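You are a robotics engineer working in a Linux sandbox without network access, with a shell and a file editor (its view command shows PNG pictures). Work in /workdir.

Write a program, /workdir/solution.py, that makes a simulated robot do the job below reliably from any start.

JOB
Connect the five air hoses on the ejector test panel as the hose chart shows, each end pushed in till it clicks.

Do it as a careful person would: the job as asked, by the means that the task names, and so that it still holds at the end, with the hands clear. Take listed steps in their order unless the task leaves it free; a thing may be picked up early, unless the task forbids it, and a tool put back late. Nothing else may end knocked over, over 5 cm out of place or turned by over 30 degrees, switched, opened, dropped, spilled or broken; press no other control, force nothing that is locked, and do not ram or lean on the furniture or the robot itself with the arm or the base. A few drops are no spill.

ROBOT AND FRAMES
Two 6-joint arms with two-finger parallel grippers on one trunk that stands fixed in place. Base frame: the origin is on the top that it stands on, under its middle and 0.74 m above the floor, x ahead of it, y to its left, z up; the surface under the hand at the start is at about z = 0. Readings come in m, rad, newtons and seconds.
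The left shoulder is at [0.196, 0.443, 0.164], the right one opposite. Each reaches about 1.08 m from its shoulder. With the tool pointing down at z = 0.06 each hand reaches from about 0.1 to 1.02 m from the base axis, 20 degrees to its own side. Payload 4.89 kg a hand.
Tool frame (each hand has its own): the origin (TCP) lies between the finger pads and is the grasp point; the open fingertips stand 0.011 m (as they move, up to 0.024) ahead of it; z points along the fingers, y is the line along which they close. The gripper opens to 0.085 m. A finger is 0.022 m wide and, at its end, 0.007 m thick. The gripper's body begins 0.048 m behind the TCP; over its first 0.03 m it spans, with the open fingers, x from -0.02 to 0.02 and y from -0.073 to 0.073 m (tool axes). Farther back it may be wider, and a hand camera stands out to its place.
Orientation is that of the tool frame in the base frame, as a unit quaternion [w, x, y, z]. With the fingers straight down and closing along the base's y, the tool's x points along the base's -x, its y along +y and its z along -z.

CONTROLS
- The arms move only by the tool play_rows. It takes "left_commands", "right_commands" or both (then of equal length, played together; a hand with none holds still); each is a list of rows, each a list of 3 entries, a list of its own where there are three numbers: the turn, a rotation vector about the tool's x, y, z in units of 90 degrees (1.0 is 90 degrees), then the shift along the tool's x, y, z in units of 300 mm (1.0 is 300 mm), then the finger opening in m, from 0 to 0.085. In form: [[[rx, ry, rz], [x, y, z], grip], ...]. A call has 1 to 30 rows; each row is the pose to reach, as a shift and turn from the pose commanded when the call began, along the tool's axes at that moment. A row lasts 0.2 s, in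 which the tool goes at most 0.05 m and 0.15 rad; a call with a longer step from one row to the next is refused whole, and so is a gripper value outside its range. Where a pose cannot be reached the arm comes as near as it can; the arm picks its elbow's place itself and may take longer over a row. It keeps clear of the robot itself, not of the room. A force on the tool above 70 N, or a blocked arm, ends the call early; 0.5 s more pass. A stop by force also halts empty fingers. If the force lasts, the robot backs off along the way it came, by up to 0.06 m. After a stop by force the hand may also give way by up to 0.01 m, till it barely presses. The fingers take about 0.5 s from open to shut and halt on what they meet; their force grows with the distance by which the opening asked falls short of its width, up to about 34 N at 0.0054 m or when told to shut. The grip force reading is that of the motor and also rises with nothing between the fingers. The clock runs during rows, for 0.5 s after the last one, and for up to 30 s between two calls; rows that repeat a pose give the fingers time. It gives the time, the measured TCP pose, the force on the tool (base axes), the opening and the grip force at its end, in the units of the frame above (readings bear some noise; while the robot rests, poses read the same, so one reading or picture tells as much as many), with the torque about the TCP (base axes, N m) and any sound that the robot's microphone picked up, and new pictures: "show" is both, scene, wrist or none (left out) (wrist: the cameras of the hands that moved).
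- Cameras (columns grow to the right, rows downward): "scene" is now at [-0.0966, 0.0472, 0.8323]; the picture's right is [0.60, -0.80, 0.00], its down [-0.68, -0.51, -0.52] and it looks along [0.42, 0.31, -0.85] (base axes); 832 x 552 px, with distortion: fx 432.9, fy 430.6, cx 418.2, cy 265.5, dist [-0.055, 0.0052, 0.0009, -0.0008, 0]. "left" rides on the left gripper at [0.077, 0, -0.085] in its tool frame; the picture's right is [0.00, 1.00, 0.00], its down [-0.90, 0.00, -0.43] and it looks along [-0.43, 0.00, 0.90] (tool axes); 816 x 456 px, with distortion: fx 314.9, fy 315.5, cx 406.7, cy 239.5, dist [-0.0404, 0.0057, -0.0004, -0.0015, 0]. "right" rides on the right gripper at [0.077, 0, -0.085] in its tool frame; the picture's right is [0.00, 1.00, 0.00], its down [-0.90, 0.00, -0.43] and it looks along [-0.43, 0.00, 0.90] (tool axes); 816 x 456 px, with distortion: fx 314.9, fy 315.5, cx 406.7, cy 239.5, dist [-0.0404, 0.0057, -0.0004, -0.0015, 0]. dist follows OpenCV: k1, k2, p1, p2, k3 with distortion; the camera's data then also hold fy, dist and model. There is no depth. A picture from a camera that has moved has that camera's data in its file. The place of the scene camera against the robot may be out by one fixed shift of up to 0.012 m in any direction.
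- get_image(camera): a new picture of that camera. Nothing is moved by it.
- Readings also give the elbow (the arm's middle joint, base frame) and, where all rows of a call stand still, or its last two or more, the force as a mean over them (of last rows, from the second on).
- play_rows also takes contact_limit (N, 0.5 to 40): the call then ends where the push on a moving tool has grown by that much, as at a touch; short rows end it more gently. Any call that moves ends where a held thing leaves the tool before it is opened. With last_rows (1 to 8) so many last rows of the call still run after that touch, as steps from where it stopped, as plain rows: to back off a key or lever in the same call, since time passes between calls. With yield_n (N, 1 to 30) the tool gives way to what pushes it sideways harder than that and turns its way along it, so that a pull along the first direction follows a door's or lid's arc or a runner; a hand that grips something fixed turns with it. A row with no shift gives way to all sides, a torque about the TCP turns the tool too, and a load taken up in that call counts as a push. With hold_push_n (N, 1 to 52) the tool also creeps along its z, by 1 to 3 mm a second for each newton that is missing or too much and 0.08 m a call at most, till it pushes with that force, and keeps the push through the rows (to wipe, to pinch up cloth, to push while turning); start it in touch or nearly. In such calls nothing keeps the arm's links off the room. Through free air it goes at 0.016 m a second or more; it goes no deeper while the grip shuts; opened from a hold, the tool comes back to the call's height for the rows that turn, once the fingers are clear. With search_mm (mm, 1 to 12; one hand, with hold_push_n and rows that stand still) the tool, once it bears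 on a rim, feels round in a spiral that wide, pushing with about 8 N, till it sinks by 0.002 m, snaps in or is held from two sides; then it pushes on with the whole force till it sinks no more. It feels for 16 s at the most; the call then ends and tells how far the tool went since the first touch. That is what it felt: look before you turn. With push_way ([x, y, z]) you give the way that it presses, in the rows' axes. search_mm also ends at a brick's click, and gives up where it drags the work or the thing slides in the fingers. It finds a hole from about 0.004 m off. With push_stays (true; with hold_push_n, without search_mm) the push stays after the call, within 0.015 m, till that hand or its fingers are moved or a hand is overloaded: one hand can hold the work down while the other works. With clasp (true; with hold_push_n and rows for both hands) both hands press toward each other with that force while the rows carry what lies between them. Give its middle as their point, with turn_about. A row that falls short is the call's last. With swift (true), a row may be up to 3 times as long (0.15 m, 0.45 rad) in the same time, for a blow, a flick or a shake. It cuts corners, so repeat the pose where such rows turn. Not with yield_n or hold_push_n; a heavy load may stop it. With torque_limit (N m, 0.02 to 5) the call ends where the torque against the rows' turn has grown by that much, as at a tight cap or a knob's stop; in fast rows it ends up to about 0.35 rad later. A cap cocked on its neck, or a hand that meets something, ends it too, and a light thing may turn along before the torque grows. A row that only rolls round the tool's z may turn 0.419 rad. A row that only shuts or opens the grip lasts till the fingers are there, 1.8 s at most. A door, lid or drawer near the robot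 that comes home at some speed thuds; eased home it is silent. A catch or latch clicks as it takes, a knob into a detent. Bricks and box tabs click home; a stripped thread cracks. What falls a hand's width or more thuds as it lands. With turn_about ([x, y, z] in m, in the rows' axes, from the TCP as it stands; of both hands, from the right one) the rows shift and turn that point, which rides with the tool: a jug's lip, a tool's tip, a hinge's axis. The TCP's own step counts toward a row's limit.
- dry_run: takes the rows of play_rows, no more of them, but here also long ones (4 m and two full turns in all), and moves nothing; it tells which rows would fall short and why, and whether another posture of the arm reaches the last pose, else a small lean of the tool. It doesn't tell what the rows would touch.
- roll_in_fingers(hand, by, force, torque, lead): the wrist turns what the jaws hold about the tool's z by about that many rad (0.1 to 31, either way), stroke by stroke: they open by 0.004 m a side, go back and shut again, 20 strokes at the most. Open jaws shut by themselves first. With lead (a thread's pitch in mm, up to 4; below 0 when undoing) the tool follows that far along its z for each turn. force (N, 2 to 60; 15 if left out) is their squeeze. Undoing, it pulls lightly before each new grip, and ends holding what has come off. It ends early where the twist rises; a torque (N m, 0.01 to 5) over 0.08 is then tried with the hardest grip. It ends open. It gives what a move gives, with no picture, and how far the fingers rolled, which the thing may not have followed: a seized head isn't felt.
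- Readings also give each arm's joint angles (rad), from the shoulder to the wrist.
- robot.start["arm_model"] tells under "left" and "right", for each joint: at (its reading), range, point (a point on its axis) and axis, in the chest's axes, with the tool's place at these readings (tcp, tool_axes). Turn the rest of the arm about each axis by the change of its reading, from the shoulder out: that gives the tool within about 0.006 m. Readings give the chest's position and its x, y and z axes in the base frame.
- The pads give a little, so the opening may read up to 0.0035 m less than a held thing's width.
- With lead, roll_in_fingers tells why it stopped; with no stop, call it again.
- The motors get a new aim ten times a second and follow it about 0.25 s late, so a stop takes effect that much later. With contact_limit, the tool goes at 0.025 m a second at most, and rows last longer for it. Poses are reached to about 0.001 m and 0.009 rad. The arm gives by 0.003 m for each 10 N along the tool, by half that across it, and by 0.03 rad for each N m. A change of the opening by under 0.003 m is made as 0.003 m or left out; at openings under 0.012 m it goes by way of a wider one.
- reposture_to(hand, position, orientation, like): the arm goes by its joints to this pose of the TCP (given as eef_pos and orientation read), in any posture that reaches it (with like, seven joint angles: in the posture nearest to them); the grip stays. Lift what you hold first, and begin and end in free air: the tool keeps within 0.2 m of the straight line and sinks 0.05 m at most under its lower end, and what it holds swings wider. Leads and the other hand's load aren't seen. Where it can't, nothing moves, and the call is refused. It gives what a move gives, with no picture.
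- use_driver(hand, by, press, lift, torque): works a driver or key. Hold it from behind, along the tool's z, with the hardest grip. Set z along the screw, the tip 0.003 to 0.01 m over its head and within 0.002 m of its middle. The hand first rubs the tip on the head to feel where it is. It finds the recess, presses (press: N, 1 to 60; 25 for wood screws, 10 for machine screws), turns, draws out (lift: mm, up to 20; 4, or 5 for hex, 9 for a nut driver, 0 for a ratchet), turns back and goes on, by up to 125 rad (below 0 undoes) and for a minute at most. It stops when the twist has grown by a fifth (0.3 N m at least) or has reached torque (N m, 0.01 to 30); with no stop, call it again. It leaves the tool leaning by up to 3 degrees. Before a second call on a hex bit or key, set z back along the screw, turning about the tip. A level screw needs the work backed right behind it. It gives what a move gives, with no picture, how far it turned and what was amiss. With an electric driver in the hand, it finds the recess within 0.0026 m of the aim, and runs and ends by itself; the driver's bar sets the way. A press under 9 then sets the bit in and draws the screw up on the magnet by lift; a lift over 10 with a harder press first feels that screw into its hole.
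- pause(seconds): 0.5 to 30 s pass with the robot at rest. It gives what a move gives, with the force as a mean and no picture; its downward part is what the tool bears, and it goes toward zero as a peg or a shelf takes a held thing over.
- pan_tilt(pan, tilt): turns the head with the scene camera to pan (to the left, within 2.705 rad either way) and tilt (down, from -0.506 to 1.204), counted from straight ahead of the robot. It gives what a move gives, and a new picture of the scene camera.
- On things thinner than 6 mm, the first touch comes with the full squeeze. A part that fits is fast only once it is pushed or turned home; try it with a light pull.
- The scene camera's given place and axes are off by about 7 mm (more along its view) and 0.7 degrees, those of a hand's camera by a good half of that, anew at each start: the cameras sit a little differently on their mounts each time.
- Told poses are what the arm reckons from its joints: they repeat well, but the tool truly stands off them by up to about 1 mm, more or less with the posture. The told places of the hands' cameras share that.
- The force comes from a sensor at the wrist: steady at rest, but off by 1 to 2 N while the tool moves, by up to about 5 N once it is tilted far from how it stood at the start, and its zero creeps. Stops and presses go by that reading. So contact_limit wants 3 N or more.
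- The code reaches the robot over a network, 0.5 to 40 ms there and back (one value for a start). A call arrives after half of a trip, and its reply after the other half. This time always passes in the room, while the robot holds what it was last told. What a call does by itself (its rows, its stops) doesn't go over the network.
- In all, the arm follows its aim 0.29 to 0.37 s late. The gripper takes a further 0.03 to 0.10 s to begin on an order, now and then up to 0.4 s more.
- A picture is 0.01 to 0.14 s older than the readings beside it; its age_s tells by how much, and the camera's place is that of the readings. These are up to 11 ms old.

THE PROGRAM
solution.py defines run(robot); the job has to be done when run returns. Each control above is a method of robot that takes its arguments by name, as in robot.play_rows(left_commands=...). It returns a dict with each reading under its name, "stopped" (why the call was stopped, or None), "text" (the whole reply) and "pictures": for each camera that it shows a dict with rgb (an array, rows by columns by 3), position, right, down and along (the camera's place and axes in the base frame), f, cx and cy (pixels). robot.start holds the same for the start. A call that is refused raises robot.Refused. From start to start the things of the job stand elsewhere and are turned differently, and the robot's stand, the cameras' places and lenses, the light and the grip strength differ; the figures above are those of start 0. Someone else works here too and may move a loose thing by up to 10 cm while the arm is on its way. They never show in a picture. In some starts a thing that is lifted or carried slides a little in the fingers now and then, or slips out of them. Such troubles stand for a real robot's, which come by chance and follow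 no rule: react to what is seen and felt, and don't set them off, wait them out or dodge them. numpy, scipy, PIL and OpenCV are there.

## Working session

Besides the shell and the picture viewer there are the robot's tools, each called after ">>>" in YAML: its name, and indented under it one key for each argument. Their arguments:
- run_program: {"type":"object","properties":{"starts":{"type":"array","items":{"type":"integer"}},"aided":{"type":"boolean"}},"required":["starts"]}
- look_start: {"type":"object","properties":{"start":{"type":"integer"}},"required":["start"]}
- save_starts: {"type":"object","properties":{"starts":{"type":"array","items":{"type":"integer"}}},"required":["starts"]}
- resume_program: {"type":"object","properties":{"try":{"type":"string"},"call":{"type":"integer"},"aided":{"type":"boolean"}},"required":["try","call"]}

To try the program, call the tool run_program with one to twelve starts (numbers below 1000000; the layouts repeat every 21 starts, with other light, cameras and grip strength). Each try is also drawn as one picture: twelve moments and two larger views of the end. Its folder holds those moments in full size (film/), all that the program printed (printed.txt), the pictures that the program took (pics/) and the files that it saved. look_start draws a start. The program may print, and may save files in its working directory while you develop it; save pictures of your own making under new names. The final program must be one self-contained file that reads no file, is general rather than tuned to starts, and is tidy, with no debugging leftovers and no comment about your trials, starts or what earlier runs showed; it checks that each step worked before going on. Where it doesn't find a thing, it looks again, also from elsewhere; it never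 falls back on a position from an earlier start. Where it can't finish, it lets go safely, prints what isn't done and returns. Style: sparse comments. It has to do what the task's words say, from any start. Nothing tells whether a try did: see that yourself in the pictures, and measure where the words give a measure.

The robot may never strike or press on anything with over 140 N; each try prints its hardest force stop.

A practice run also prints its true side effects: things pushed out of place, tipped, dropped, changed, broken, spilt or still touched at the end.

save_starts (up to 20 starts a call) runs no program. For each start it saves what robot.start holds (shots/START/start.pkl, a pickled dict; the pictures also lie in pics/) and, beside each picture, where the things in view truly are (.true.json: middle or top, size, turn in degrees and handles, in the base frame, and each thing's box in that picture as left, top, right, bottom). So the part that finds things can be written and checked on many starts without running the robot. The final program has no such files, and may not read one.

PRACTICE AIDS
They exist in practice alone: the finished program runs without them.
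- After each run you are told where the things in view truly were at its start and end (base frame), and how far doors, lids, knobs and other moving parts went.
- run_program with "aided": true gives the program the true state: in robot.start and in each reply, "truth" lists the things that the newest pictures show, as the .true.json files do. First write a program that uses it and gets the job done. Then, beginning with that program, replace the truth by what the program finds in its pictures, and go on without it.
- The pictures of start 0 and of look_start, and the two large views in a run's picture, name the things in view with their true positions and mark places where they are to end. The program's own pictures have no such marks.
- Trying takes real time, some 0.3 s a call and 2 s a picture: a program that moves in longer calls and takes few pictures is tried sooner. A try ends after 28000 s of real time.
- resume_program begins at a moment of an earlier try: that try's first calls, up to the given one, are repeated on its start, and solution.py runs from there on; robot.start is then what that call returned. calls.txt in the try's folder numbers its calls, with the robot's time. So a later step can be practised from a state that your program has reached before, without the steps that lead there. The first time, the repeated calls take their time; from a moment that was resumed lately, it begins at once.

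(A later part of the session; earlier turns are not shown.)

>>> run_program:
  starts: [2104,2105,2106,2107,2108,2109,2110,2111,2112,2114,2115,2120]
  aided: true

```text
start 2104: the program ran to its end; ended at 1087 s after 566 calls; force stops 0; side effects: none; picture: runs/060_start2104/film.png
truly, at the start (base frame, m): black hose middle [0.466, 0.7, 0.004]; black hose end middle [0.339, 0.744, 0.007], turned -108.0 degrees; black hose end middle [0.595, 0.662, 0.007], turned -108.0 degrees; blue hose middle [0.3, 0.664, 0.008]; blue hose end middle [0.18, 0.725, 0.007], turned 61.0 degrees; blue hose end middle [0.421, 0.606, 0.007], turned 66.0 degrees; yellow hose middle [0.312, 0.657, 0.004]; yellow hose end middle [0.178, 0.645, 0.007], turned -83.0 degrees; yellow hose end middle [0.445, 0.67, 0.007], turned -86.0 degrees; blue hose middle [0.302, 0.126, 0.004]; blue hose end middle [0.18, 0.182, 0.006], turned -114.0 degrees; blue hose end middle [0.426, 0.075, 0.006], turned -114.0 degrees; yellow hose middle [0.403, 0.15, 0.004]; yellow hose end middle [0.281, 0.205, 0.007], turned -113.0 degrees; yellow hose end middle [0.528, 0.101, 0.007], turned -113.0 degrees; yellow cloth middle [0.344, -0.187, 0.021], its own corners [[0.382, -0.146, 0.055], [0.292, -0.112, 0.03], [0.294, -0.246, 0.005], [0.382, -0.28, 0.014]], 29% lying open
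truly, at the end (base frame, m): black hose middle [0.378, 0.443, 0.144]; black hose end middle [0.393, 0.488, 0.073], turned -163.0 degrees; black hose end middle [0.37, 0.402, 0.069], turned -156.0 degrees; blue hose middle [0.322, 0.486, 0.135]; blue hose end middle [0.319, 0.426, 0.069], turned 118.0 degrees; blue hose end middle [0.344, 0.538, 0.064], turned -120.0 degrees; yellow hose middle [0.27, 0.318, 0.138]; yellow hose end middle [0.27, 0.378, 0.07], turned 137.0 degrees; yellow hose end middle [0.275, 0.268, 0.064], turned -139.0 degrees; blue hose middle [0.339, 0.323, 0.135]; blue hose end middle [0.319, 0.378, 0.069], turned -23.0 degrees; blue hose end middle [0.345, 0.267, 0.063], turned 109.0 degrees; yellow hose middle [0.275, 0.482, 0.137]; yellow hose end middle [0.27, 0.426, 0.07], turned 61.0 degrees; yellow hose end middle [0.275, 0.538, 0.063], turned 10.0 degrees; yellow cloth middle [0.344, -0.187, 0.021], its own corners [[0.382, -0.146, 0.055], [0.292, -0.112, 0.03], [0.294, -0.246, 0.005], [0.382, -0.28, 0.014]], 29% lying open
the yellow end clicked in 2B
the yellow end clicked in RIGHT BACK
the yellow end clicked in 1B
the yellow end clicked in LEFT BACK
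the blue end clicked in 1A
the blue end clicked in LEFT OUT
the blue end clicked in 2A
the blue end clicked in RIGHT OUT
the black end clicked in AIR
the black end clicked in P
all five hoses are connected

start 2105: the program ran to its end; ended at 1025 s after 555 calls; force stops 0; side effects: none; picture: runs/060_start2105/film.png
truly, at the start (base frame, m): black hose middle [0.44, 0.693, 0.004]; black hose end middle [0.306, 0.684, 0.007], turned -86.0 degrees; black hose end middle [0.573, 0.712, 0.006], turned -82.0 degrees; blue hose middle [0.471, 0.576, 0.004]; blue hose end middle [0.337, 0.565, 0.006], turned -84.0 degrees; blue hose end middle [0.604, 0.594, 0.006], turned -84.0 degrees; yellow hose middle [0.296, 0.663, 0.009]; yellow hose end middle [0.169, 0.62, 0.006], turned -71.0 degrees; yellow hose end middle [0.419, 0.716, 0.007], turned -65.0 degrees; blue hose middle [0.252, 0.149, 0.008]; blue hose end middle [0.128, 0.201, 0.006], turned -112.0 degrees; blue hose end middle [0.378, 0.104, 0.007], turned -108.0 degrees; yellow hose middle [0.289, 0.118, 0.004]; yellow hose end middle [0.16, 0.082, 0.007], turned -74.0 degrees; yellow hose end middle [0.417, 0.158, 0.007], turned -74.0 degrees; yellow cloth middle [0.344, -0.237, 0.021], its own corners [[0.382, -0.196, 0.055], [0.292, -0.162, 0.03], [0.294, -0.296, 0.005], [0.382, -0.33, 0.014]], 29% lying open
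truly, at the end (base frame, m): black hose middle [0.378, 0.394, 0.144]; black hose end middle [0.393, 0.438, 0.074], turned 176.0 degrees; black hose end middle [0.37, 0.352, 0.07], turned -175.0 degrees; blue hose middle [0.33, 0.271, 0.137]; blue hose end middle [0.32, 0.328, 0.069], turned 131.0 degrees; blue hose end middle [0.345, 0.218, 0.063], turned -125.0 degrees; yellow hose middle [0.271, 0.269, 0.138]; yellow hose end middle [0.27, 0.328, 0.07], turned 117.0 degrees; yellow hose end middle [0.275, 0.218, 0.064], turned -107.0 degrees; blue hose middle [0.323, 0.424, 0.133]; blue hose end middle [0.344, 0.487, 0.063], turned 10.0 degrees; blue hose end middle [0.321, 0.376, 0.07], turned -109.0 degrees; yellow hose middle [0.266, 0.425, 0.133]; yellow hose end middle [0.274, 0.487, 0.063], turned 8.0 degrees; yellow hose end middle [0.271, 0.376, 0.07], turned -97.0 degrees; yellow cloth middle [0.344, -0.237, 0.021], its own corners [[0.382, -0.196, 0.055], [0.292, -0.162, 0.03], [0.294, -0.296, 0.005], [0.382, -0.33, 0.014]], 29% lying open
the yellow end clicked in 2B
the yellow end clicked in RIGHT BACK
the yellow end clicked in LEFT BACK
the yellow end clicked in 1B
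the blue end clicked in 2A
the blue end clicked in RIGHT OUT
the blue end clicked in LEFT OUT
the blue end clicked in 1A
the black end clicked in AIR
the black end clicked in P
all five hoses are connected

start 2106: the program ran to its end; ended at 1047 s after 570 calls; force stops 0; side effects: none; picture: runs/060_start2106/film.png
truly, at the start (base frame, m): black hose middle [0.319, 0.721, 0.004]; black hose end middle [0.185, 0.74, 0.006], turned -97.0 degrees; black hose end middle [0.452, 0.708, 0.006], turned -97.0 degrees; blue hose middle [0.412, 0.641, 0.004]; blue hose end middle [0.277, 0.645, 0.006], turned -90.0 degrees; blue hose end middle [0.546, 0.643, 0.006], turned -90.0 degrees; yellow hose middle [0.478, 0.692, 0.008]; yellow hose end middle [0.344, 0.678, 0.007], turned 95.0 degrees; yellow hose end middle [0.612, 0.703, 0.007], turned 96.0 degrees; blue hose middle [0.295, 0.073, 0.004]; blue hose end middle [0.175, 0.134, 0.006], turned -115.0 degrees; blue hose end middle [0.418, 0.018, 0.006], turned -115.0 degrees; yellow hose middle [0.32, 0.167, 0.004]; yellow hose end middle [0.186, 0.179, 0.007], turned -94.0 degrees; yellow hose end middle [0.454, 0.161, 0.007], turned -94.0 degrees; yellow cloth middle [0.344, -0.187, 0.021], its own corners [[0.382, -0.146, 0.055], [0.292, -0.112, 0.03], [0.294, -0.246, 0.005], [0.382, -0.28, 0.014]], 29% lying open
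truly, at the end (base frame, m): black hose middle [0.386, 0.446, 0.144]; black hose end middle [0.394, 0.488, 0.073], turned -170.0 degrees; black hose end middle [0.369, 0.403, 0.07], turned -6.0 degrees; blue hose middle [0.328, 0.326, 0.135]; blue hose end middle [0.32, 0.379, 0.069], turned 118.0 degrees; blue hose end middle [0.345, 0.267, 0.063], turned -117.0 degrees; yellow hose middle [0.275, 0.323, 0.137]; yellow hose end middle [0.275, 0.268, 0.063], turned -82.0 degrees; yellow hose end middle [0.27, 0.379, 0.069], turned 57.0 degrees; blue hose middle [0.331, 0.484, 0.137]; blue hose end middle [0.32, 0.426, 0.07], turned 56.0 degrees; blue hose end middle [0.345, 0.538, 0.064], turned -77.0 degrees; yellow hose middle [0.273, 0.481, 0.137]; yellow hose end middle [0.27, 0.426, 0.069], turned 63.0 degrees; yellow hose end middle [0.275, 0.537, 0.063], turned -25.0 degrees; yellow cloth middle [0.344, -0.187, 0.021], its own corners [[0.382, -0.146, 0.055], [0.292, -0.112, 0.03], [0.294, -0.246, 0.005], [0.382, -0.28, 0.014]], 29% lying open
the yellow end clicked in 2B
the yellow end clicked in RIGHT BACK
the yellow end clicked in 1B
the yellow end clicked in LEFT BACK
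the blue end clicked in 2A
the blue end clicked in RIGHT OUT
the blue end clicked in 1A
the blue end clicked in LEFT OUT
the black end clicked in P
the black end clicked in AIR
all five hoses are connected

start 2107: the program ran to its end; ended at 1060 s after 578 calls; force stops 0; side effects: none; picture: runs/060_start2107/film.png
truly, at the start (base frame, m): black hose middle [0.501, 0.633, 0.004]; black hose end middle [0.371, 0.667, 0.007], turned -103.0 degrees; black hose end middle [0.632, 0.605, 0.007], turned -103.0 degrees; blue hose middle [0.303, 0.561, 0.009]; blue hose end middle [0.17, 0.547, 0.006], turned 97.0 degrees; blue hose end middle [0.437, 0.577, 0.006], turned 96.0 degrees; yellow hose middle [0.245, 0.583, 0.004]; yellow hose end middle [0.12, 0.631, 0.006], turned -109.0 degrees; yellow hose end middle [0.372, 0.54, 0.006], turned -110.0 degrees; blue hose middle [0.283, 0.038, 0.004]; blue hose end middle [0.157, 0.085, 0.006], turned -108.0 degrees; blue hose end middle [0.409, -0.008, 0.006], turned -112.0 degrees; yellow hose middle [0.411, 0.106, 0.004]; yellow hose end middle [0.279, 0.132, 0.006], turned -98.0 degrees; yellow hose end middle [0.543, 0.083, 0.006], turned -102.0 degrees; yellow cloth middle [0.344, -0.237, 0.021], its own corners [[0.382, -0.196, 0.055], [0.292, -0.162, 0.03], [0.294, -0.296, 0.005], [0.382, -0.33, 0.014]], 29% lying open
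truly, at the end (base frame, m): black hose middle [0.379, 0.392, 0.144]; black hose end middle [0.393, 0.438, 0.073], turned 171.0 degrees; black hose end middle [0.37, 0.352, 0.07], turned -144.0 degrees; blue hose middle [0.329, 0.274, 0.137]; blue hose end middle [0.344, 0.218, 0.063], turned 148.0 degrees; blue hose end middle [0.321, 0.329, 0.07], turned -36.0 degrees; yellow hose middle [0.269, 0.271, 0.137]; yellow hose end middle [0.27, 0.329, 0.069], turned 129.0 degrees; yellow hose end middle [0.275, 0.218, 0.064], turned -170.0 degrees; blue hose middle [0.328, 0.429, 0.136]; blue hose end middle [0.344, 0.487, 0.063], turned -1.0 degrees; blue hose end middle [0.321, 0.376, 0.07], turned -127.0 degrees; yellow hose middle [0.272, 0.434, 0.137]; yellow hose end middle [0.27, 0.376, 0.07], turned 57.0 degrees; yellow hose end middle [0.275, 0.488, 0.063], turned -43.0 degrees; yellow cloth middle [0.344, -0.237, 0.021], its own corners [[0.382, -0.196, 0.055], [0.292, -0.162, 0.03], [0.294, -0.296, 0.005], [0.382, -0.33, 0.014]], 29% lying open
the yellow end clicked in 2B
the yellow end clicked in RIGHT BACK
the yellow end clicked in 1B
the yellow end clicked in LEFT BACK
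the blue end clicked in RIGHT OUT
the blue end clicked in 2A
the blue end clicked in LEFT OUT
the blue end clicked in 1A
the black end clicked in AIR
the black end clicked in P
all five hoses are connected

start 2108: the program ran to its end; ended at 1091 s after 585 calls; force stops 0; side effects: none; picture: runs/060_start2108/film.png
truly, at the start (base frame, m): black hose middle [0.398, 0.744, 0.004]; black hose end middle [0.264, 0.751, 0.007], turned -91.0 degrees; black hose end middle [0.532, 0.744, 0.007], turned -91.0 degrees; blue hose middle [0.447, 0.648, 0.004]; blue hose end middle [0.318, 0.611, 0.006], turned -72.0 degrees; blue hose end middle [0.574, 0.691, 0.006], turned -72.0 degrees; yellow hose middle [0.245, 0.607, 0.004]; yellow hose end middle [0.364, 0.67, 0.007], turned -63.0 degrees; blue hose middle [0.455, 0.104, 0.004]; blue hose end middle [0.322, 0.092, 0.006], turned -83.0 degrees; blue hose end middle [0.588, 0.123, 0.006], turned -83.0 degrees; yellow hose middle [0.304, 0.184, 0.004]; yellow hose end middle [0.174, 0.22, 0.007], turned -104.0 degrees; yellow hose end middle [0.434, 0.154, 0.007], turned -104.0 degrees; hose chart middle [0.642, 0.402, 0.133], turned -90.0 degrees; yellow cloth middle [0.344, -0.187, 0.021], its own corners [[0.382, -0.146, 0.055], [0.292, -0.112, 0.03], [0.294, -0.246, 0.005], [0.382, -0.28, 0.014]], 29% lying open
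truly, at the end (base frame, m): black hose middle [0.379, 0.444, 0.145]; black hose end middle [0.393, 0.488, 0.074], turned -168.0 degrees; black hose end middle [0.37, 0.402, 0.07], turned -176.0 degrees; blue hose middle [0.33, 0.32, 0.137]; blue hose end middle [0.32, 0.378, 0.07], turned 131.0 degrees; blue hose end middle [0.345, 0.268, 0.063], turned -118.0 degrees; yellow hose middle [0.269, 0.322, 0.137]; yellow hose end middle [0.27, 0.379, 0.069], turned 142.0 degrees; yellow hose end middle [0.275, 0.267, 0.063], turned -169.0 degrees; blue hose middle [0.321, 0.482, 0.135]; blue hose end middle [0.343, 0.538, 0.064], turned -10.0 degrees; blue hose end middle [0.32, 0.427, 0.069], turned -158.0 degrees; yellow hose middle [0.275, 0.483, 0.137]; yellow hose end middle [0.27, 0.426, 0.07], turned 67.0 degrees; yellow hose end middle [0.275, 0.538, 0.063], turned 2.0 degrees; yellow cloth middle [0.344, -0.187, 0.021], its own corners [[0.382, -0.146, 0.055], [0.292, -0.112, 0.03], [0.294, -0.246, 0.005], [0.382, -0.28, 0.014]], 29% lying open
the yellow end clicked in 2B
the yellow end clicked in RIGHT BACK
the yellow end clicked in 1B
the yellow end clicked in LEFT BACK
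the blue end clicked in 2A
the blue end clicked in RIGHT OUT
the blue end clicked in LEFT OUT
the blue end clicked in 1A
the black end clicked in AIR
the black end clicked in P
all five hoses are connected

start 2109: the program ran to its end; ended at 1171 s after 613 calls; force stops 0; side effects: none; picture: runs/060_start2109/film.png
truly, at the start (base frame, m): black hose middle [0.444, 0.669, 0.004]; black hose end middle [0.312, 0.648, 0.007], turned -80.0 degrees; black hose end middle [0.576, 0.696, 0.007], turned -80.0 degrees; blue hose middle [0.313, 0.617, 0.004]; blue hose end middle [0.179, 0.607, 0.006], turned -84.0 degrees; blue hose end middle [0.446, 0.634, 0.006], turned -84.0 degrees; yellow hose middle [0.338, 0.68, 0.004]; yellow hose end middle [0.203, 0.678, 0.007], turned -88.0 degrees; yellow hose end middle [0.472, 0.687, 0.007], turned -88.0 degrees; blue hose middle [0.288, 0.139, 0.004]; blue hose end middle [0.168, 0.2, 0.006], turned -115.0 degrees; blue hose end middle [0.41, 0.084, 0.006], turned -116.0 degrees; yellow hose middle [0.376, 0.212, 0.004]; yellow hose end middle [0.242, 0.212, 0.006], turned -89.0 degrees; yellow hose end middle [0.51, 0.222, 0.006], turned -86.0 degrees; yellow cloth middle [0.344, -0.187, 0.021], its own corners [[0.382, -0.146, 0.055], [0.292, -0.112, 0.03], [0.294, -0.246, 0.005], [0.382, -0.28, 0.014]], 29% lying open
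truly, at the end (base frame, m): black hose middle [0.385, 0.443, 0.144]; black hose end middle [0.37, 0.403, 0.069], turned 163.0 degrees; black hose end middle [0.394, 0.487, 0.073], turned -41.0 degrees; blue hose middle [0.332, 0.322, 0.137]; blue hose end middle [0.344, 0.268, 0.064], turned 149.0 degrees; blue hose end middle [0.321, 0.378, 0.069], turned -12.0 degrees; yellow hose middle [0.267, 0.322, 0.136]; yellow hose end middle [0.27, 0.379, 0.069], turned 142.0 degrees; yellow hose end middle [0.275, 0.267, 0.063], turned -149.0 degrees; blue hose middle [0.333, 0.482, 0.136]; blue hose end middle [0.344, 0.537, 0.063], turned 8.0 degrees; blue hose end middle [0.321, 0.426, 0.069], turned -156.0 degrees; yellow hose middle [0.277, 0.486, 0.136]; yellow hose end middle [0.271, 0.427, 0.069], turned 91.0 degrees; yellow hose end middle [0.274, 0.537, 0.063], turned 160.0 degrees; yellow cloth middle [0.344, -0.187, 0.021], its own corners [[0.382, -0.146, 0.055], [0.292, -0.112, 0.03], [0.294, -0.246, 0.005], [0.382, -0.28, 0.014]], 29% lying open
the yellow end clicked in 2B
the yellow end clicked in RIGHT BACK
the yellow end clicked in 1B
the free end of the hose in 1B cannot be brought to LEFT BACK
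the yellow end clicked in LEFT BACK
the yellow end clicked in 1B
the blue end clicked in RIGHT OUT
the blue end clicked in 2A
the blue end clicked in LEFT OUT
the blue end clicked in 1A
the black end clicked in P
the black end clicked in AIR
all five hoses are connected

start 2110: the program ran to its end; ended at 992 s after 544 calls; force stops 0; side effects: none; picture: runs/060_start2110/film.png
truly, at the start (base frame, m): black hose middle [0.502, 0.662, 0.007]; black hose end middle [0.372, 0.63, 0.007], turned -70.0 degrees; black hose end middle [0.634, 0.69, 0.007], turned -81.0 degrees; blue hose middle [0.326, 0.672, 0.004]; blue hose end middle [0.201, 0.721, 0.006], turned -109.0 degrees; blue hose end middle [0.451, 0.624, 0.007], turned -114.0 degrees; yellow hose middle [0.327, 0.613, 0.004]; yellow hose end middle [0.2, 0.657, 0.007], turned -108.0 degrees; yellow hose end middle [0.456, 0.574, 0.007], turned -108.0 degrees; blue hose middle [0.345, 0.128, 0.004]; blue hose end middle [0.211, 0.131, 0.006], turned -90.0 degrees; blue hose end middle [0.48, 0.131, 0.006], turned -90.0 degrees; yellow hose middle [0.404, 0.166, 0.004]; yellow hose end middle [0.273, 0.195, 0.007], turned -101.0 degrees; yellow hose end middle [0.536, 0.142, 0.007], turned -101.0 degrees; yellow cloth middle [0.344, -0.187, 0.021], its own corners [[0.382, -0.146, 0.055], [0.292, -0.112, 0.03], [0.294, -0.246, 0.005], [0.382, -0.28, 0.014]], 29% lying open
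truly, at the end (base frame, m): black hose middle [0.385, 0.445, 0.144]; black hose end middle [0.393, 0.488, 0.073], turned -68.0 degrees; black hose end middle [0.37, 0.402, 0.07], turned 110.0 degrees; blue hose middle [0.33, 0.484, 0.137]; blue hose end middle [0.345, 0.538, 0.064], turned -151.0 degrees; blue hose end middle [0.32, 0.427, 0.07], turned -164.0 degrees; yellow hose middle [0.275, 0.483, 0.137]; yellow hose end middle [0.27, 0.426, 0.069], turned -1.0 degrees; yellow hose end middle [0.275, 0.537, 0.064], turned 17.0 degrees; blue hose middle [0.339, 0.323, 0.136]; blue hose end middle [0.345, 0.267, 0.063], turned -48.0 degrees; blue hose end middle [0.321, 0.379, 0.069], turned -95.0 degrees; yellow hose middle [0.282, 0.326, 0.135]; yellow hose end middle [0.27, 0.379, 0.069], turned -18.0 degrees; yellow hose end middle [0.275, 0.268, 0.063], turned 74.0 degrees; yellow cloth middle [0.344, -0.187, 0.021], its own corners [[0.382, -0.146, 0.055], [0.292, -0.112, 0.03], [0.294, -0.246, 0.005], [0.382, -0.28, 0.014]], 29% lying open
the yellow end clicked in 1B
the yellow end clicked in LEFT BACK
the yellow end clicked in 2B
the yellow end clicked in RIGHT BACK
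the blue end clicked in LEFT OUT
the blue end clicked in 1A
the blue end clicked in RIGHT OUT
the blue end clicked in 2A
the black end clicked in AIR
the black end clicked in P
all five hoses are connected

start 2111: the program ran to its end; ended at 1114 s after 586 calls; force stops 0; side effects: none; picture: runs/060_start2111/film.png
truly, at the start (base frame, m): black hose middle [0.285, 0.745, 0.004]; black hose end middle [0.153, 0.766, 0.007], turned -98.0 degrees; black hose end middle [0.419, 0.729, 0.007], turned -98.0 degrees; blue hose middle [0.28, 0.666, 0.004]; blue hose end middle [0.147, 0.649, 0.006], turned -81.0 degrees; blue hose end middle [0.413, 0.689, 0.006], turned -81.0 degrees; yellow hose middle [0.338, 0.615, 0.004]; yellow hose end middle [0.206, 0.589, 0.007], turned -78.0 degrees; yellow hose end middle [0.469, 0.647, 0.007], turned -78.0 degrees; blue hose middle [0.318, 0.084, 0.004]; blue hose end middle [0.185, 0.104, 0.006], turned -97.0 degrees; blue hose end middle [0.452, 0.071, 0.006], turned -97.0 degrees; yellow hose middle [0.296, 0.184, 0.004]; yellow hose end middle [0.163, 0.206, 0.007], turned -98.0 degrees; yellow hose end middle [0.429, 0.167, 0.007], turned -98.0 degrees; yellow cloth middle [0.344, -0.187, 0.021], its own corners [[0.382, -0.146, 0.055], [0.292, -0.112, 0.03], [0.294, -0.246, 0.005], [0.382, -0.28, 0.014]], 29% lying open
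truly, at the end (base frame, m): black hose middle [0.387, 0.444, 0.143]; black hose end middle [0.394, 0.488, 0.073], turned -143.0 degrees; black hose end middle [0.369, 0.403, 0.069], turned -30.0 degrees; blue hose middle [0.339, 0.324, 0.136]; blue hose end middle [0.345, 0.267, 0.063], turned -51.0 degrees; blue hose end middle [0.321, 0.379, 0.069], turned 19.0 degrees; yellow hose middle [0.274, 0.322, 0.137]; yellow hose end middle [0.275, 0.267, 0.063], turned 10.0 degrees; yellow hose end middle [0.27, 0.379, 0.07], turned -22.0 degrees; blue hose middle [0.332, 0.482, 0.136]; blue hose end middle [0.344, 0.537, 0.063], turned -7.0 degrees; blue hose end middle [0.321, 0.426, 0.069], turned -143.0 degrees; yellow hose middle [0.274, 0.482, 0.137]; yellow hose end middle [0.271, 0.426, 0.07], turned 64.0 degrees; yellow hose end middle [0.275, 0.538, 0.063], turned -12.0 degrees; yellow cloth middle [0.344, -0.187, 0.021], its own corners [[0.382, -0.146, 0.055], [0.292, -0.112, 0.03], [0.294, -0.246, 0.005], [0.382, -0.28, 0.014]], 29% lying open
the yellow end clicked in 2B
the yellow end clicked in RIGHT BACK
the yellow end clicked in 1B
the yellow end clicked in LEFT BACK
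the blue end clicked in RIGHT OUT
the blue end clicked in 2A
the blue end clicked in LEFT OUT
the blue end clicked in 1A
the black end clicked in P
the black end clicked in AIR
all five hoses are connected

start 2112: the program ran to its end; ended at 1663 s after 810 calls; force stops 0; side effects: none; picture: runs/060_start2112/film.png
truly, at the start (base frame, m): black hose middle [0.292, 0.742, 0.004]; black hose end middle [0.157, 0.744, 0.007], turned -90.0 degrees; black hose end middle [0.426, 0.745, 0.007], turned -90.0 degrees; blue hose middle [0.233, 0.633, 0.005]; blue hose end middle [0.1, 0.621, 0.007], turned -81.0 degrees; blue hose end middle [0.368, 0.639, 0.007], turned -89.0 degrees; yellow hose middle [0.33, 0.658, 0.004]; yellow hose end middle [0.196, 0.657, 0.006], turned -89.0 degrees; yellow hose end middle [0.464, 0.666, 0.006], turned -87.0 degrees; blue hose middle [0.401, 0.124, 0.004]; blue hose end middle [0.268, 0.105, 0.006], turned -81.0 degrees; blue hose end middle [0.533, 0.149, 0.006], turned -81.0 degrees; yellow hose middle [0.306, 0.18, 0.004]; yellow hose end middle [0.175, 0.21, 0.007], turned -102.0 degrees; yellow hose end middle [0.438, 0.155, 0.007], turned -102.0 degrees; yellow cloth middle [0.344, -0.187, 0.021], its own corners [[0.382, -0.146, 0.055], [0.292, -0.112, 0.03], [0.294, -0.246, 0.005], [0.382, -0.28, 0.014]], 29% lying open
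truly, at the end (base frame, m): black hose middle [0.389, 0.442, 0.142]; black hose end middle [0.393, 0.487, 0.074], turned -49.0 degrees; black hose end middle [0.37, 0.403, 0.069], turned -139.0 degrees; blue hose middle [0.332, 0.321, 0.136]; blue hose end middle [0.32, 0.379, 0.069], turned -143.0 degrees; blue hose end middle [0.345, 0.267, 0.063], turned 148.0 degrees; yellow hose middle [0.275, 0.321, 0.136]; yellow hose end middle [0.275, 0.267, 0.063], turned 35.0 degrees; yellow hose end middle [0.27, 0.379, 0.069], turned -26.0 degrees; blue hose middle [0.332, 0.481, 0.137]; blue hose end middle [0.344, 0.537, 0.063], turned 7.0 degrees; blue hose end middle [0.321, 0.426, 0.069], turned -157.0 degrees; yellow hose middle [0.271, 0.477, 0.135]; yellow hose end middle [0.275, 0.538, 0.063], turned 168.0 degrees; yellow hose end middle [0.27, 0.426, 0.069], turned -177.0 degrees; yellow cloth middle [0.344, -0.187, 0.021], its own corners [[0.382, -0.146, 0.055], [0.292, -0.112, 0.03], [0.294, -0.246, 0.005], [0.382, -0.28, 0.014]], 29% lying open
the yellow end clicked in 2B
the yellow end clicked in RIGHT BACK
the yellow end did not click in LEFT BACK
the yellow end clicked in 1B
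the yellow end clicked in LEFT BACK
the blue end clicked in 2A
the blue end clicked in RIGHT OUT
the blue end clicked in LEFT OUT
the blue end clicked in 1A
held by this end, the black hose would fall out of reach
the black end clicked in P
the black end clicked in AIR
all five hoses are connected

start 2114: the program ran to its end; ended at 1112 s after 565 calls; force stops 0; side effects: none; picture: runs/060_start2114/film.png
truly, at the start (base frame, m): black hose middle [0.378, 0.789, 0.004]; black hose end middle [0.247, 0.815, 0.007], turned -100.0 degrees; black hose end middle [0.511, 0.768, 0.007], turned -100.0 degrees; blue hose middle [0.293, 0.678, 0.004]; blue hose end middle [0.159, 0.67, 0.006], turned -85.0 degrees; blue hose end middle [0.427, 0.693, 0.006], turned -85.0 degrees; yellow hose middle [0.291, 0.744, 0.004]; yellow hose end middle [0.157, 0.745, 0.007], turned -89.0 degrees; yellow hose end middle [0.425, 0.748, 0.007], turned -89.0 degrees; blue hose middle [0.298, 0.136, 0.004]; blue hose end middle [0.164, 0.144, 0.006], turned -92.0 degrees; blue hose end middle [0.432, 0.134, 0.006], turned -92.0 degrees; yellow hose middle [0.359, 0.227, 0.004]; yellow hose end middle [0.226, 0.207, 0.007], turned -80.0 degrees; yellow hose end middle [0.49, 0.253, 0.007], turned -80.0 degrees; yellow cloth middle [0.344, -0.137, 0.021], its own corners [[0.382, -0.096, 0.055], [0.292, -0.062, 0.03], [0.294, -0.196, 0.005], [0.382, -0.23, 0.014]], 29% lying open
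truly, at the end (base frame, m): black hose middle [0.381, 0.498, 0.144]; black hose end middle [0.393, 0.537, 0.073], turned 152.0 degrees; black hose end middle [0.369, 0.453, 0.069], turned -14.0 degrees; blue hose middle [0.33, 0.371, 0.137]; blue hose end middle [0.32, 0.428, 0.07], turned 138.0 degrees; blue hose end middle [0.345, 0.318, 0.063], turned -118.0 degrees; yellow hose middle [0.271, 0.371, 0.136]; yellow hose end middle [0.275, 0.317, 0.064], turned 71.0 degrees; yellow hose end middle [0.27, 0.429, 0.069], turned -81.0 degrees; blue hose middle [0.329, 0.532, 0.135]; blue hose end middle [0.344, 0.588, 0.063], turned -6.0 degrees; blue hose end middle [0.321, 0.477, 0.07], turned -117.0 degrees; yellow hose middle [0.274, 0.532, 0.137]; yellow hose end middle [0.27, 0.476, 0.069], turned 72.0 degrees; yellow hose end middle [0.275, 0.588, 0.063], turned 2.0 degrees; yellow cloth middle [0.344, -0.137, 0.021], its own corners [[0.382, -0.096, 0.055], [0.292, -0.062, 0.03], [0.294, -0.196, 0.005], [0.382, -0.23, 0.014]], 29% lying open
the yellow end clicked in 2B
the yellow end clicked in RIGHT BACK
the yellow end clicked in 1B
the yellow end clicked in LEFT BACK
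the blue end clicked in 2A
the blue end clicked in RIGHT OUT
the blue end clicked in LEFT OUT
the blue end clicked in 1A
the black end clicked in P
the black end clicked in AIR
all five hoses are connected

start 2115: the program ran to its end; ended at 1216 s after 644 calls; force stops 0; side effects: none; picture: runs/060_start2115/film.png
truly, at the start (base frame, m): black hose middle [0.22, 0.78, 0.004]; black hose end middle [0.087, 0.769, 0.006], turned -86.0 degrees; black hose end middle [0.352, 0.805, 0.007], turned -79.0 degrees; blue hose middle [0.226, 0.697, 0.004]; blue hose end middle [0.092, 0.709, 0.006], turned -94.0 degrees; blue hose end middle [0.36, 0.691, 0.006], turned -94.0 degrees; yellow hose middle [0.313, 0.77, 0.007]; yellow hose end middle [0.198, 0.839, 0.007], turned -116.0 degrees; yellow hose end middle [0.426, 0.696, 0.007], turned -125.0 degrees; blue hose middle [0.205, 0.162, 0.004]; blue hose end middle [0.079, 0.208, 0.006], turned -109.0 degrees; blue hose end middle [0.334, 0.122, 0.006], turned -109.0 degrees; yellow hose middle [0.268, 0.204, 0.004]; yellow hose end middle [0.134, 0.205, 0.007], turned -89.0 degrees; yellow hose end middle [0.403, 0.208, 0.007], turned -89.0 degrees; yellow cloth middle [0.294, -0.137, 0.021], its own corners [[0.333, -0.096, 0.055], [0.243, -0.061, 0.03], [0.244, -0.195, 0.005], [0.333, -0.23, 0.014]], 29% lying open
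truly, at the end (base frame, m): black hose middle [0.336, 0.468, 0.116]; black hose end middle [0.343, 0.536, 0.074], turned 180.0 degrees; black hose end middle [0.32, 0.452, 0.071], turned -24.0 degrees; blue hose middle [0.279, 0.534, 0.137]; blue hose end middle [0.295, 0.587, 0.064], turned 166.0 degrees; blue hose end middle [0.27, 0.476, 0.069], turned -158.0 degrees; yellow hose middle [0.226, 0.533, 0.137]; yellow hose end middle [0.221, 0.477, 0.07], turned 103.0 degrees; yellow hose end middle [0.224, 0.588, 0.064], turned 13.0 degrees; blue hose middle [0.288, 0.374, 0.136]; blue hose end middle [0.295, 0.318, 0.063], turned -63.0 degrees; blue hose end middle [0.271, 0.429, 0.07], turned -66.0 degrees; yellow hose middle [0.219, 0.374, 0.138]; yellow hose end middle [0.22, 0.428, 0.069], turned 57.0 degrees; yellow hose end middle [0.224, 0.318, 0.064], turned 176.0 degrees; yellow cloth middle [0.294, -0.137, 0.021], its own corners [[0.333, -0.096, 0.055], [0.243, -0.061, 0.03], [0.244, -0.195, 0.005], [0.333, -0.23, 0.014]], 29% lying open
the yellow end clicked in LEFT BACK
the yellow end clicked in 1B
the blue end clicked in 1A
the blue end clicked in LEFT OUT
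the black end clicked in P
the black end clicked in AIR
the yellow end clicked in RIGHT BACK
the yellow end clicked in 2B
the blue end clicked in RIGHT OUT
the free end of the hose in RIGHT OUT cannot be brought to 2A
the blue end clicked in RIGHT OUT
the blue end clicked in 2A
all five hoses are connected

start 2120: the program ran to its end; ended at 1238 s after 684 calls; force stops 0; side effects: none; picture: runs/060_start2120/film.png
truly, at the start (base frame, m): black hose middle [0.4, 0.782, 0.004]; black hose end middle [0.267, 0.799, 0.007], turned -96.0 degrees; black hose end middle [0.534, 0.771, 0.007], turned -96.0 degrees; blue hose middle [0.26, 0.657, 0.007]; blue hose end middle [0.39, 0.621, 0.012], turned -107.0 degrees; yellow hose middle [0.361, 0.713, 0.004]; yellow hose end middle [0.23, 0.744, 0.006], turned -100.0 degrees; yellow hose end middle [0.491, 0.68, 0.006], turned -107.0 degrees; blue hose middle [0.361, 0.138, 0.004]; blue hose end middle [0.229, 0.162, 0.006], turned -99.0 degrees; blue hose end middle [0.494, 0.12, 0.006], turned -99.0 degrees; yellow hose middle [0.306, 0.231, 0.004]; yellow hose end middle [0.173, 0.213, 0.007], turned -81.0 degrees; yellow hose end middle [0.438, 0.254, 0.007], turned -81.0 degrees; hose chart middle [0.597, 0.435, 0.133], turned -90.0 degrees; yellow cloth middle [0.294, -0.137, 0.021], its own corners [[0.333, -0.096, 0.055], [0.243, -0.061, 0.03], [0.244, -0.195, 0.005], [0.332, -0.23, 0.014]], 29% lying open
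truly, at the end (base frame, m): black hose middle [0.336, 0.493, 0.143]; black hose end middle [0.32, 0.452, 0.069], turned -1.0 degrees; black hose end middle [0.343, 0.538, 0.073], turned -3.0 degrees; blue hose middle [0.292, 0.529, 0.135]; blue hose end middle [0.296, 0.587, 0.064], turned -88.0 degrees; blue hose end middle [0.27, 0.476, 0.07], turned -18.0 degrees; yellow hose middle [0.221, 0.543, 0.128]; yellow hose end middle [0.225, 0.589, 0.063], turned -107.0 degrees; yellow hose end middle [0.22, 0.477, 0.069], turned -146.0 degrees; blue hose middle [0.282, 0.375, 0.136]; blue hose end middle [0.294, 0.317, 0.063], turned -38.0 degrees; blue hose end middle [0.271, 0.429, 0.069], turned -138.0 degrees; yellow hose middle [0.224, 0.373, 0.137]; yellow hose end middle [0.224, 0.317, 0.064], turned -33.0 degrees; yellow hose end middle [0.22, 0.429, 0.069], turned -91.0 degrees; yellow cloth middle [0.294, -0.137, 0.021], its own corners [[0.333, -0.096, 0.055], [0.243, -0.061, 0.03], [0.244, -0.195, 0.005], [0.332, -0.23, 0.014]], 29% lying open
the yellow end clicked in LEFT BACK
the free end of the hose in LEFT BACK cannot be brought to 1B
the yellow end clicked in LEFT BACK
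the yellow end clicked in 1B
the blue end clicked in 1A
the blue end clicked in LEFT OUT
the black end clicked in AIR
the black end clicked in P
the yellow end clicked in RIGHT BACK
the yellow end clicked in 2B
the blue end clicked in RIGHT OUT
the free end of the hose in RIGHT OUT cannot be brought to 2A
the blue end clicked in RIGHT OUT
the blue end clicked in 2A
all five hoses are connected
```

```bash
cd /workdir; for d in runs/060_*; do echo "== $d $(grep -c 'peck' $d/log.txt) pecks"; grep -E "SETBACK|pivot|pop|barred" $d/log.txt | cut -c1-150; done; n=$(grep -n "did not click" runs/060_start2112/log.txt | cut -d: -f1); sed -n "$((n-95)),$((n))p" runs/060_start2112/log.txt | grep -vE "found|exit" | cut -c1-170
```

```text
== runs/060_start2104 10 pecks
[385 741s p96]    rise barred [0.3474 0.3493 0.107 ] [-0.7 -1.8  0.3]
== runs/060_start2105 10 pecks
== runs/060_start2106 10 pecks
== runs/060_start2107 13 pecks
== runs/060_start2108 11 pecks
[408 765s p101]      pivot 7.9352 err [  0.6   3.7 -23.5] yaw 94/-2.0 tilt 1.1/8
== runs/060_start2109 11 pecks
[175 334s p49] SETBACK the free end of the hose in 1B cannot be brought to LEFT BACK
[189 361s p53]       !! None (heard: pop) [0.2832 0.4302 0.1082] F [-0.75  0.61 -0.9 ] M [-0.05 -0.04  0.02]
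[189 361s p53]     draw 0.0120 [ 0.1135  0.2129 -0.5458] 0.0127 {'pop', 'snap'}
== runs/060_start2110 10 pecks
== runs/060_start2111 11 pecks
[291 571s p73]      pivot 7.7407 err [  1.7   2.6 -21.2] yaw 28/-50.0 tilt 0.7/7
== runs/060_start2112 14 pecks
[203 389s p48]      pivot 18.1852 err [ -8.   -1.3 -20.1] yaw -172/105.0 tilt 1.1/13
[215 405s p48] SETBACK the yellow end did not click in LEFT BACK
[622 1248s p144] SETBACK held by this end, the black hose would fall out of reach
== runs/060_start2114 11 pecks
[390 768s p100]      pivot 8.9437 err [  0.7   4.9 -19.9] yaw 78/-3.0 tilt 1.1/8
[499 991s p125]    rise barred [0.3952 0.4902 0.2067] [-0.1  0.7  0.9]
== runs/060_start2115 11 pecks
[509 970s p126] SETBACK the free end of the hose in RIGHT OUT cannot be brought to 2A
[524 998s p130]       !! None (heard: pop) [0.2969 0.3045 0.1013] F [-0.88 -1.58 -2.12] M [ 0.34 -0.08 -0.11]
[524 998s p130]     draw 0.0120 [-0.5475 -0.0659 -1.286 ] 0.0127 {'snap', 'pop'}
[601 1134s p145]      pivot -0.0886 err [ -0.9  -2.3 -24.1] yaw 109/-69.0 tilt 0.2/1
[612 1153s p145]    rise barred [0.372  0.4926 0.1664] [-1.2 -1.2 -1.5]
[614 1160s p145]    rise barred [0.3043 0.4483 0.1021] [4.  0.5 1.3]
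[616 1163s p145]    rise barred [0.3048 0.4429 0.1216] [ 3.6  0.8 -0.5]
[618 1166s p145]    rise barred [0.2998 0.4374 0.1015] [3.5 0.  1.7]
[620 1172s p145]    rise barred [0.367  0.4853 0.1528] [-0.6 -2.2 -1.8]
[622 1179s p145]    rise barred [0.3016 0.4494 0.1014] [ 3.  -1.   0.4]
[624 1182s p145]    rise barred [0.3075 0.4438 0.1139] [ 2.2  0.7 -0.1]
[626 1184s p145]    rise barred [0.3001 0.4374 0.102 ] [3.5 1.6 1.8]
== runs/060_start2120 13 pecks
[72 141s p22] SETBACK the free end of the hose in LEFT BACK cannot be brought to 1B
[86 167s p26]       !! None (heard: pop) [0.2215 0.6012 0.1026] F [ 0.8  -0.03 -1.14] M [-0.04  0.04 -0.1 ]
[86 167s p26]     draw 0.0120 [-0.1598 -0.015  -0.227 ] 0.0128 {'pop', 'snap'}
[450 825s p107]      pivot 4.0296 err [  0.3   0.7 -22.5] yaw 49/-31.0 tilt 0.4/1
[572 1044s p135] SETBACK the free end of the hose in RIGHT OUT cannot be brought to 2A
[586 1070s p139]       !! None (heard: pop) [0.2984 0.3053 0.1022] F [-0.82  0.71  0.91] M [-0.25 -0.03 -0.05]
[586 1070s p139]     draw 0.0120 [-0.1514  0.0707  0.1529] 0.0128 {'pop', 'snap'}
[78 173s p23]   traced 1.0000 [0.3195 0.2078 0.0139] [ 0.2643 -0.5054 -0.8214] err [ 3.5 -1.2 -2.1] yaw -62/53.0 tilt 34.8/33
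[78 173s p23]   fitted (0.9730, 0.9808, 0.9744) err [ 0.4 -0.2 -1. ] yaw -74/53.0 tilt 30.6/33
[78 173s p23]   plan second 0.5162 out -74.8898 0.1755
[82 181s p25]   refine [0.3163 0.208  0.0157] [ 0.1582 -0.5108 -0.845 ] (0.9074, 1.0000) err [ 0.3 -1.  -0.3] yaw -73/53.0 tilt 32.3/33
[82 181s p25]   plan second 0.4959 out -75.0072 0.1762
[82 181s p25]   grip 0.1007 [0.3133 0.2061 0.0381] lean 0.6100 depth 0.0095 skew 0.0000 roll [-0.0041 -0.8561  0.5168] back [-0.0041 -0.8561  0.5168]
[84 185s p26]   standoff [0.3163 0.2079 0.0154] [ 0.157  -0.51   -0.8457] (0.9630, 1.0000, 0.8727) err [ 0.3 -1.1 -0.6] yaw -73/53.0 tilt 32.2/33
[89 192s p26]   closed 0.0127 35.4000 [-0.02 -0.01  0.72] [ 0.      0.     -0.0001]
[89 192s p26]   hold ([-0.0003  0.      0.0227], 0.6131)
[90 192s p27]    held err [ 0.  -1.  -0.6] yaw -72/52.0 tilt 32.3/34
[91 196s p27]       carry [0.2896 0.2285 0.0782] [-0.3143 -0.1798 -0.7645] 0.8459
[92 198s p27]       carry [0.2715 0.2544 0.1225] [-0.4357 -0.0823 -0.9082] 1.0107
[94 200s p28]    held err [-0.2 -0.2 -0.5] yaw 97/35.0 tilt 0.2/1 (true flop 23 reach 0.112 dz -0.054, true flop 139 reach 0.116 dz -0.116, true flop -105 reach 0.197 dz 
[94 200s p28]    sight -1.2478 0.4986 0.1155
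[96 202s p29]    held err [ 0.  -0.   0.7] yaw 53/35.0 tilt 0.2/1 (true flop 23 reach 0.112 dz -0.022, true flop 139 reach 0.116 dz -0.084, true flop -105 reach 0.197 dz 
[96 202s p29]    sight -0.2036 0.5682 0.1901
[96 202s p29]   seat RIGHT BACK way -110.0000 mouth-port [0.1071 0.149  0.4773]
[96 202s p29]     peck 0.0000 0.0000
[100 207s p29]      push [-0.4456  0.1223  1.7493] [-0.1  -0.26  0.13] set()
[101 208s p29]      push [-0.1456 -0.1777  0.6493] [-0.0224 -0.3579  1.2919] set()
[102 209s p29]      push [-0.5456  0.2223 -0.5507] [-1.3253  0.5636  4.1048] set()
[103 211s p29]      push [-0.5456  0.1223 -1.4507] [-1.6826  1.3611  5.4283] set()
[104 212s p29]      push [-0.7456 -0.0777 -2.0507] [-1.1847  0.9723  6.6667] set()
[105 213s p29]      push [-0.7456 -0.1777 -2.4507] [-1.5344  1.6714 10.2032] set()
[106 214s p29]      push [-0.7456 -0.0777 -3.3507] [-2.4444  2.0814 10.7132] set()
[107 216s p29]      push [-0.8456  0.0223 -3.4507] [-0.3796  0.8773 10.3793] set()
[108 217s p29]      push [-0.8456 -0.0777 -3.7507] [-0.5317  1.0485 12.4777] set()
[109 218s p29]      push [-0.8456  0.0223 -4.2507] [-1.0514  1.3477 14.9141] set()
[110 219s p29]      push [-0.7456  0.1223 -4.4507] [-2.952  -1.1806 15.9212] set()
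[111 221s p29]      push [-1.0456 -0.0777 -5.1507] [-0.1992  0.6846 18.2986] set()
[112 222s p29]       !! None (heard: snap) [0.2703 0.2551 0.0803] F [ 2.94 -0.84 10.41] M [0.09 0.05 0.07]
[112 222s p29]      push [-0.9456  0.2223 -9.0507] [ 2.4858 -0.7385 10.3084] {'snap'}
[122 243s p32]   traced 1.0000 [0.2722 0.378  0.0648] [ 0.027  -0.1071 -0.9939] err [ 2.2 -1.  -4.2] yaw -76/-26.0 tilt 6.3/3
[122 243s p32]   fitted (1.0000, 0.9412, 0.8000) err [1.  0.  0.2] yaw -71/-26.0 tilt 1.5/3
[122 243s p32] STEP (yellow, (1B, LEFT BACK)) () 0
[139 284s p40]   refine [0.175  0.2102 0.0064] [-0.9796  0.2009  0.0039] (0.9630, 0.9815) err [ 0.   0.2 -0.6] yaw 168/-102.0 tilt 90.2/90
[139 284s p40]   grip 1.1764 [0.19   0.2071 0.0265] lean 0.9600 depth 0.0057 skew 0.0000 roll [0.     0.0002 1.    ] back [0.     0.0002 1.    ]
[141 287s p41]   standoff [0.1748 0.2102 0.0064] [-0.9793  0.2026  0.0033] (0.8704, 0.9630, 0.9818) err [-0.2  0.2 -0.6] yaw 168/-102.0 tilt 90.2/90
[146 295s p41]   closed 0.0127 36.1000 [0.73 1.16 0.58] [0.0002 0.0001 0.0003]
[146 295s p41]   hold ([0.001  0.     0.0249], 0.9568)
[147 295s p42]    held err [ 0.3  0.2 -0.5] yaw 168/-102.0 tilt 89.9/90
[154 322s p44]    held err [-0.1  0.4  0.8] yaw -119/-15.0 tilt 0.5/13 (true flop -11 reach 0.174 dz -0.069) belief 1.5734
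[154 322s p44]   flop -12.0000 now None None best (LEFT BACK, 19) 6.3770
[159 334s p46]    held err [-0.8 -0.1  1.3] yaw -141/104.0 tilt 0.2/13 (true flop -11 reach 0.170 dz -0.074) belief 1.9105
[159 334s p46]   flop -12.0000 now (LEFT BACK, 19) 6.3770 best (LEFT BACK, 19) 6.3770
[161 338s p47]    held err [-0.9 -0.2  1.2] yaw -131/105.0 tilt 0.2/13 (true flop 78 reach 0.160 dz -0.101, true flop -11 reach 0.172 dz -0.074)
[161 338s p47]    sight 0.9384 0.1137 0.3939
[163 340s p48]    held err [-0.6 -0.2  1.4] yaw -141/105.0 tilt 0.2/13 (true flop 78 reach 0.159 dz -0.019, true flop -11 reach 0.174 dz -0.071)
[163 340s p48]    sight 1.3137 0.2150 0.3055
[163 340s p48]   seat LEFT BACK way 10.0000 mouth-port [-0.3223 -0.4317  0.4536]
[163 340s p48]     peck 0.0000 0.0000
[166 344s p48]      push [-0.3916 -0.3829  1.2353] [-0.49  0.51  0.01] set()
[167 346s p48]      push [-0.0916 -0.5829  0.0353] [-0.12  0.45  0.14] set()
[168 347s p48]      push [ 0.1084 -0.4829 -0.7647] [-0.291   0.4306  1.6604] set()
[169 348s p48]      push [ 0.2084 -0.4829 -0.8647] [-0.8227  0.0196  8.2239] set()
[170 349s p48]      push [-0.2916 -0.4829 -1.0647] [-0.2413 -1.7718 11.7155] set()
[171 351s p48]      push [-0.7916 -0.7829 -1.1647] [-2.3598 -0.3272 16.0868] set()
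[172 352s p48]     peck -0.0022 0.0000
[176 356s p48]      push [-0.325   0.9992  0.8353] [-0.45 -0.24  0.35] set()
[177 358s p48]      push [-0.125   0.9992 -0.4647] [-0.16 -0.23  0.28] set()
[178 359s p48]      push [-0.325   0.8992 -1.0647] [-0.35 -0.22  2.4 ] set()
[179 360s p48]      push [-0.225   0.9992 -1.1647] [-0.9234 -0.6407  8.9954] set()
[180 361s p48]      push [-0.125   0.9992 -1.2647] [-1.6315 -1.052  13.1462] set()
[181 362s p48]     peck 0.0022 0.0000
[185 367s p48]      push [ 0.0418 -0.5649  0.4353] [-0.02 -0.09 -0.19] set()
[186 368s p48]      push [-0.0582 -0.6649 -0.7647] [-0.08  0.33  0.09] set()
[187 370s p48]      push [ 0.0418 -0.6649 -1.1647] [0.1391 0.3294 3.0721] set()
[188 371s p48]      push [ 0.2418 -0.4649 -1.2647] [-0.3924 -0.0014  7.965 ] set()
[189 372s p48]      push [ 0.3418 -0.3649 -1.3647] [-0.8933 -0.132  11.9271] set()
[190 373s p48]     peck -0.0044 0.0000
[192 376s p48]      push [ 0.1415 -0.5188  1.0353] [-0.26 -0.2  -0.03] set()
[193 377s p48]      push [-0.1585 -0.5188  0.0353] [-0.36 -0.02 -0.01] set()
[194 378s p48]      push [-0.0585 -0.4188 -2.1647] [-0.6007 -0.3704  0.5914] set()
[195 380s p48]      push [-0.1585 -0.2188 -2.4647] [-1.1848  0.5406  3.7038] set()
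[196 381s p48]      push [-0.9585  0.3812 -3.0647] [-3.2176  1.9115  5.136 ] set()
[197 382s p48]      push [-0.8585  0.5812 -3.4647] [-0.8764 -0.1801 10.7083] set()
[198 383s p48]      push [-0.8585  0.5812 -3.4647] [-0.9064 -0.2901 10.8883] set()
[199 384s p48]      push [-1.4585  0.5812 -3.9647] [-1.0793  1.2905 14.3896] set()
[200 386s p48]      push [-1.6585  0.6812 -4.2647] [-1.6975 -1.0095 16.5087] set()
[201 387s p48]      push [-1.7585  0.6812 -4.3647] [-1.9192 -1.4705 20.2522] set()
[202 388s p48]      push [-2.3585  0.4812 -5.1647] [-3.0913  0.0605 21.4521] set()
[203 389s p48]      push [-2.7585  0.5812 -5.6647] [-5.124  -0.4198 23.106 ] set()
[203 389s p48]      pivot 18.1852 err [ -8.   -1.3 -20.1] yaw -172/105.0 tilt 1.1/13
[205 393s p48]      rock -0.2374 [-0.9289 -0.4722 -0.4922] [-1.4681 -0.0594 12.1599] set()
[206 394s p48]      rock -0.2374 [-0.8289 -0.4722 -0.6922] [-1.2687 -0.1098 15.5308] set()
[207 395s p48]      rock -0.2374 [-0.7289 -0.2722 -1.3922] [-1.2195 -0.1305 17.8523] set()
[208 397s p48]      rock -0.2374 [-0.6289 -0.1722 -1.5922] [-1.4201 -0.1408 19.7232] set()
[209 398s p48]      rock -0.2374 [-1.1289 -0.4722 -1.8922] [ 0.8205  0.2095 23.2123] set()
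[211 401s p48]      rock -0.1574 [-0.121   0.2137  0.037 ] [-1.5041  0.4284 12.6246] set()
[212 402s p48]      rock -0.1574 [-0.121   0.2137  0.037 ] [-1.655   0.0977 16.4063] set()
[213 403s p48]      rock -0.1574 [-0.121   0.2137  0.037 ] [ 1.7972  0.0767 20.1164] set()
[214 404s p48]      rock -0.1574 [-0.221   0.2137 -0.063 ] [ 1.5142 -0.063  23.418 ] set()
[215 405s p48] SETBACK the yellow end did not click in LEFT BACK
```

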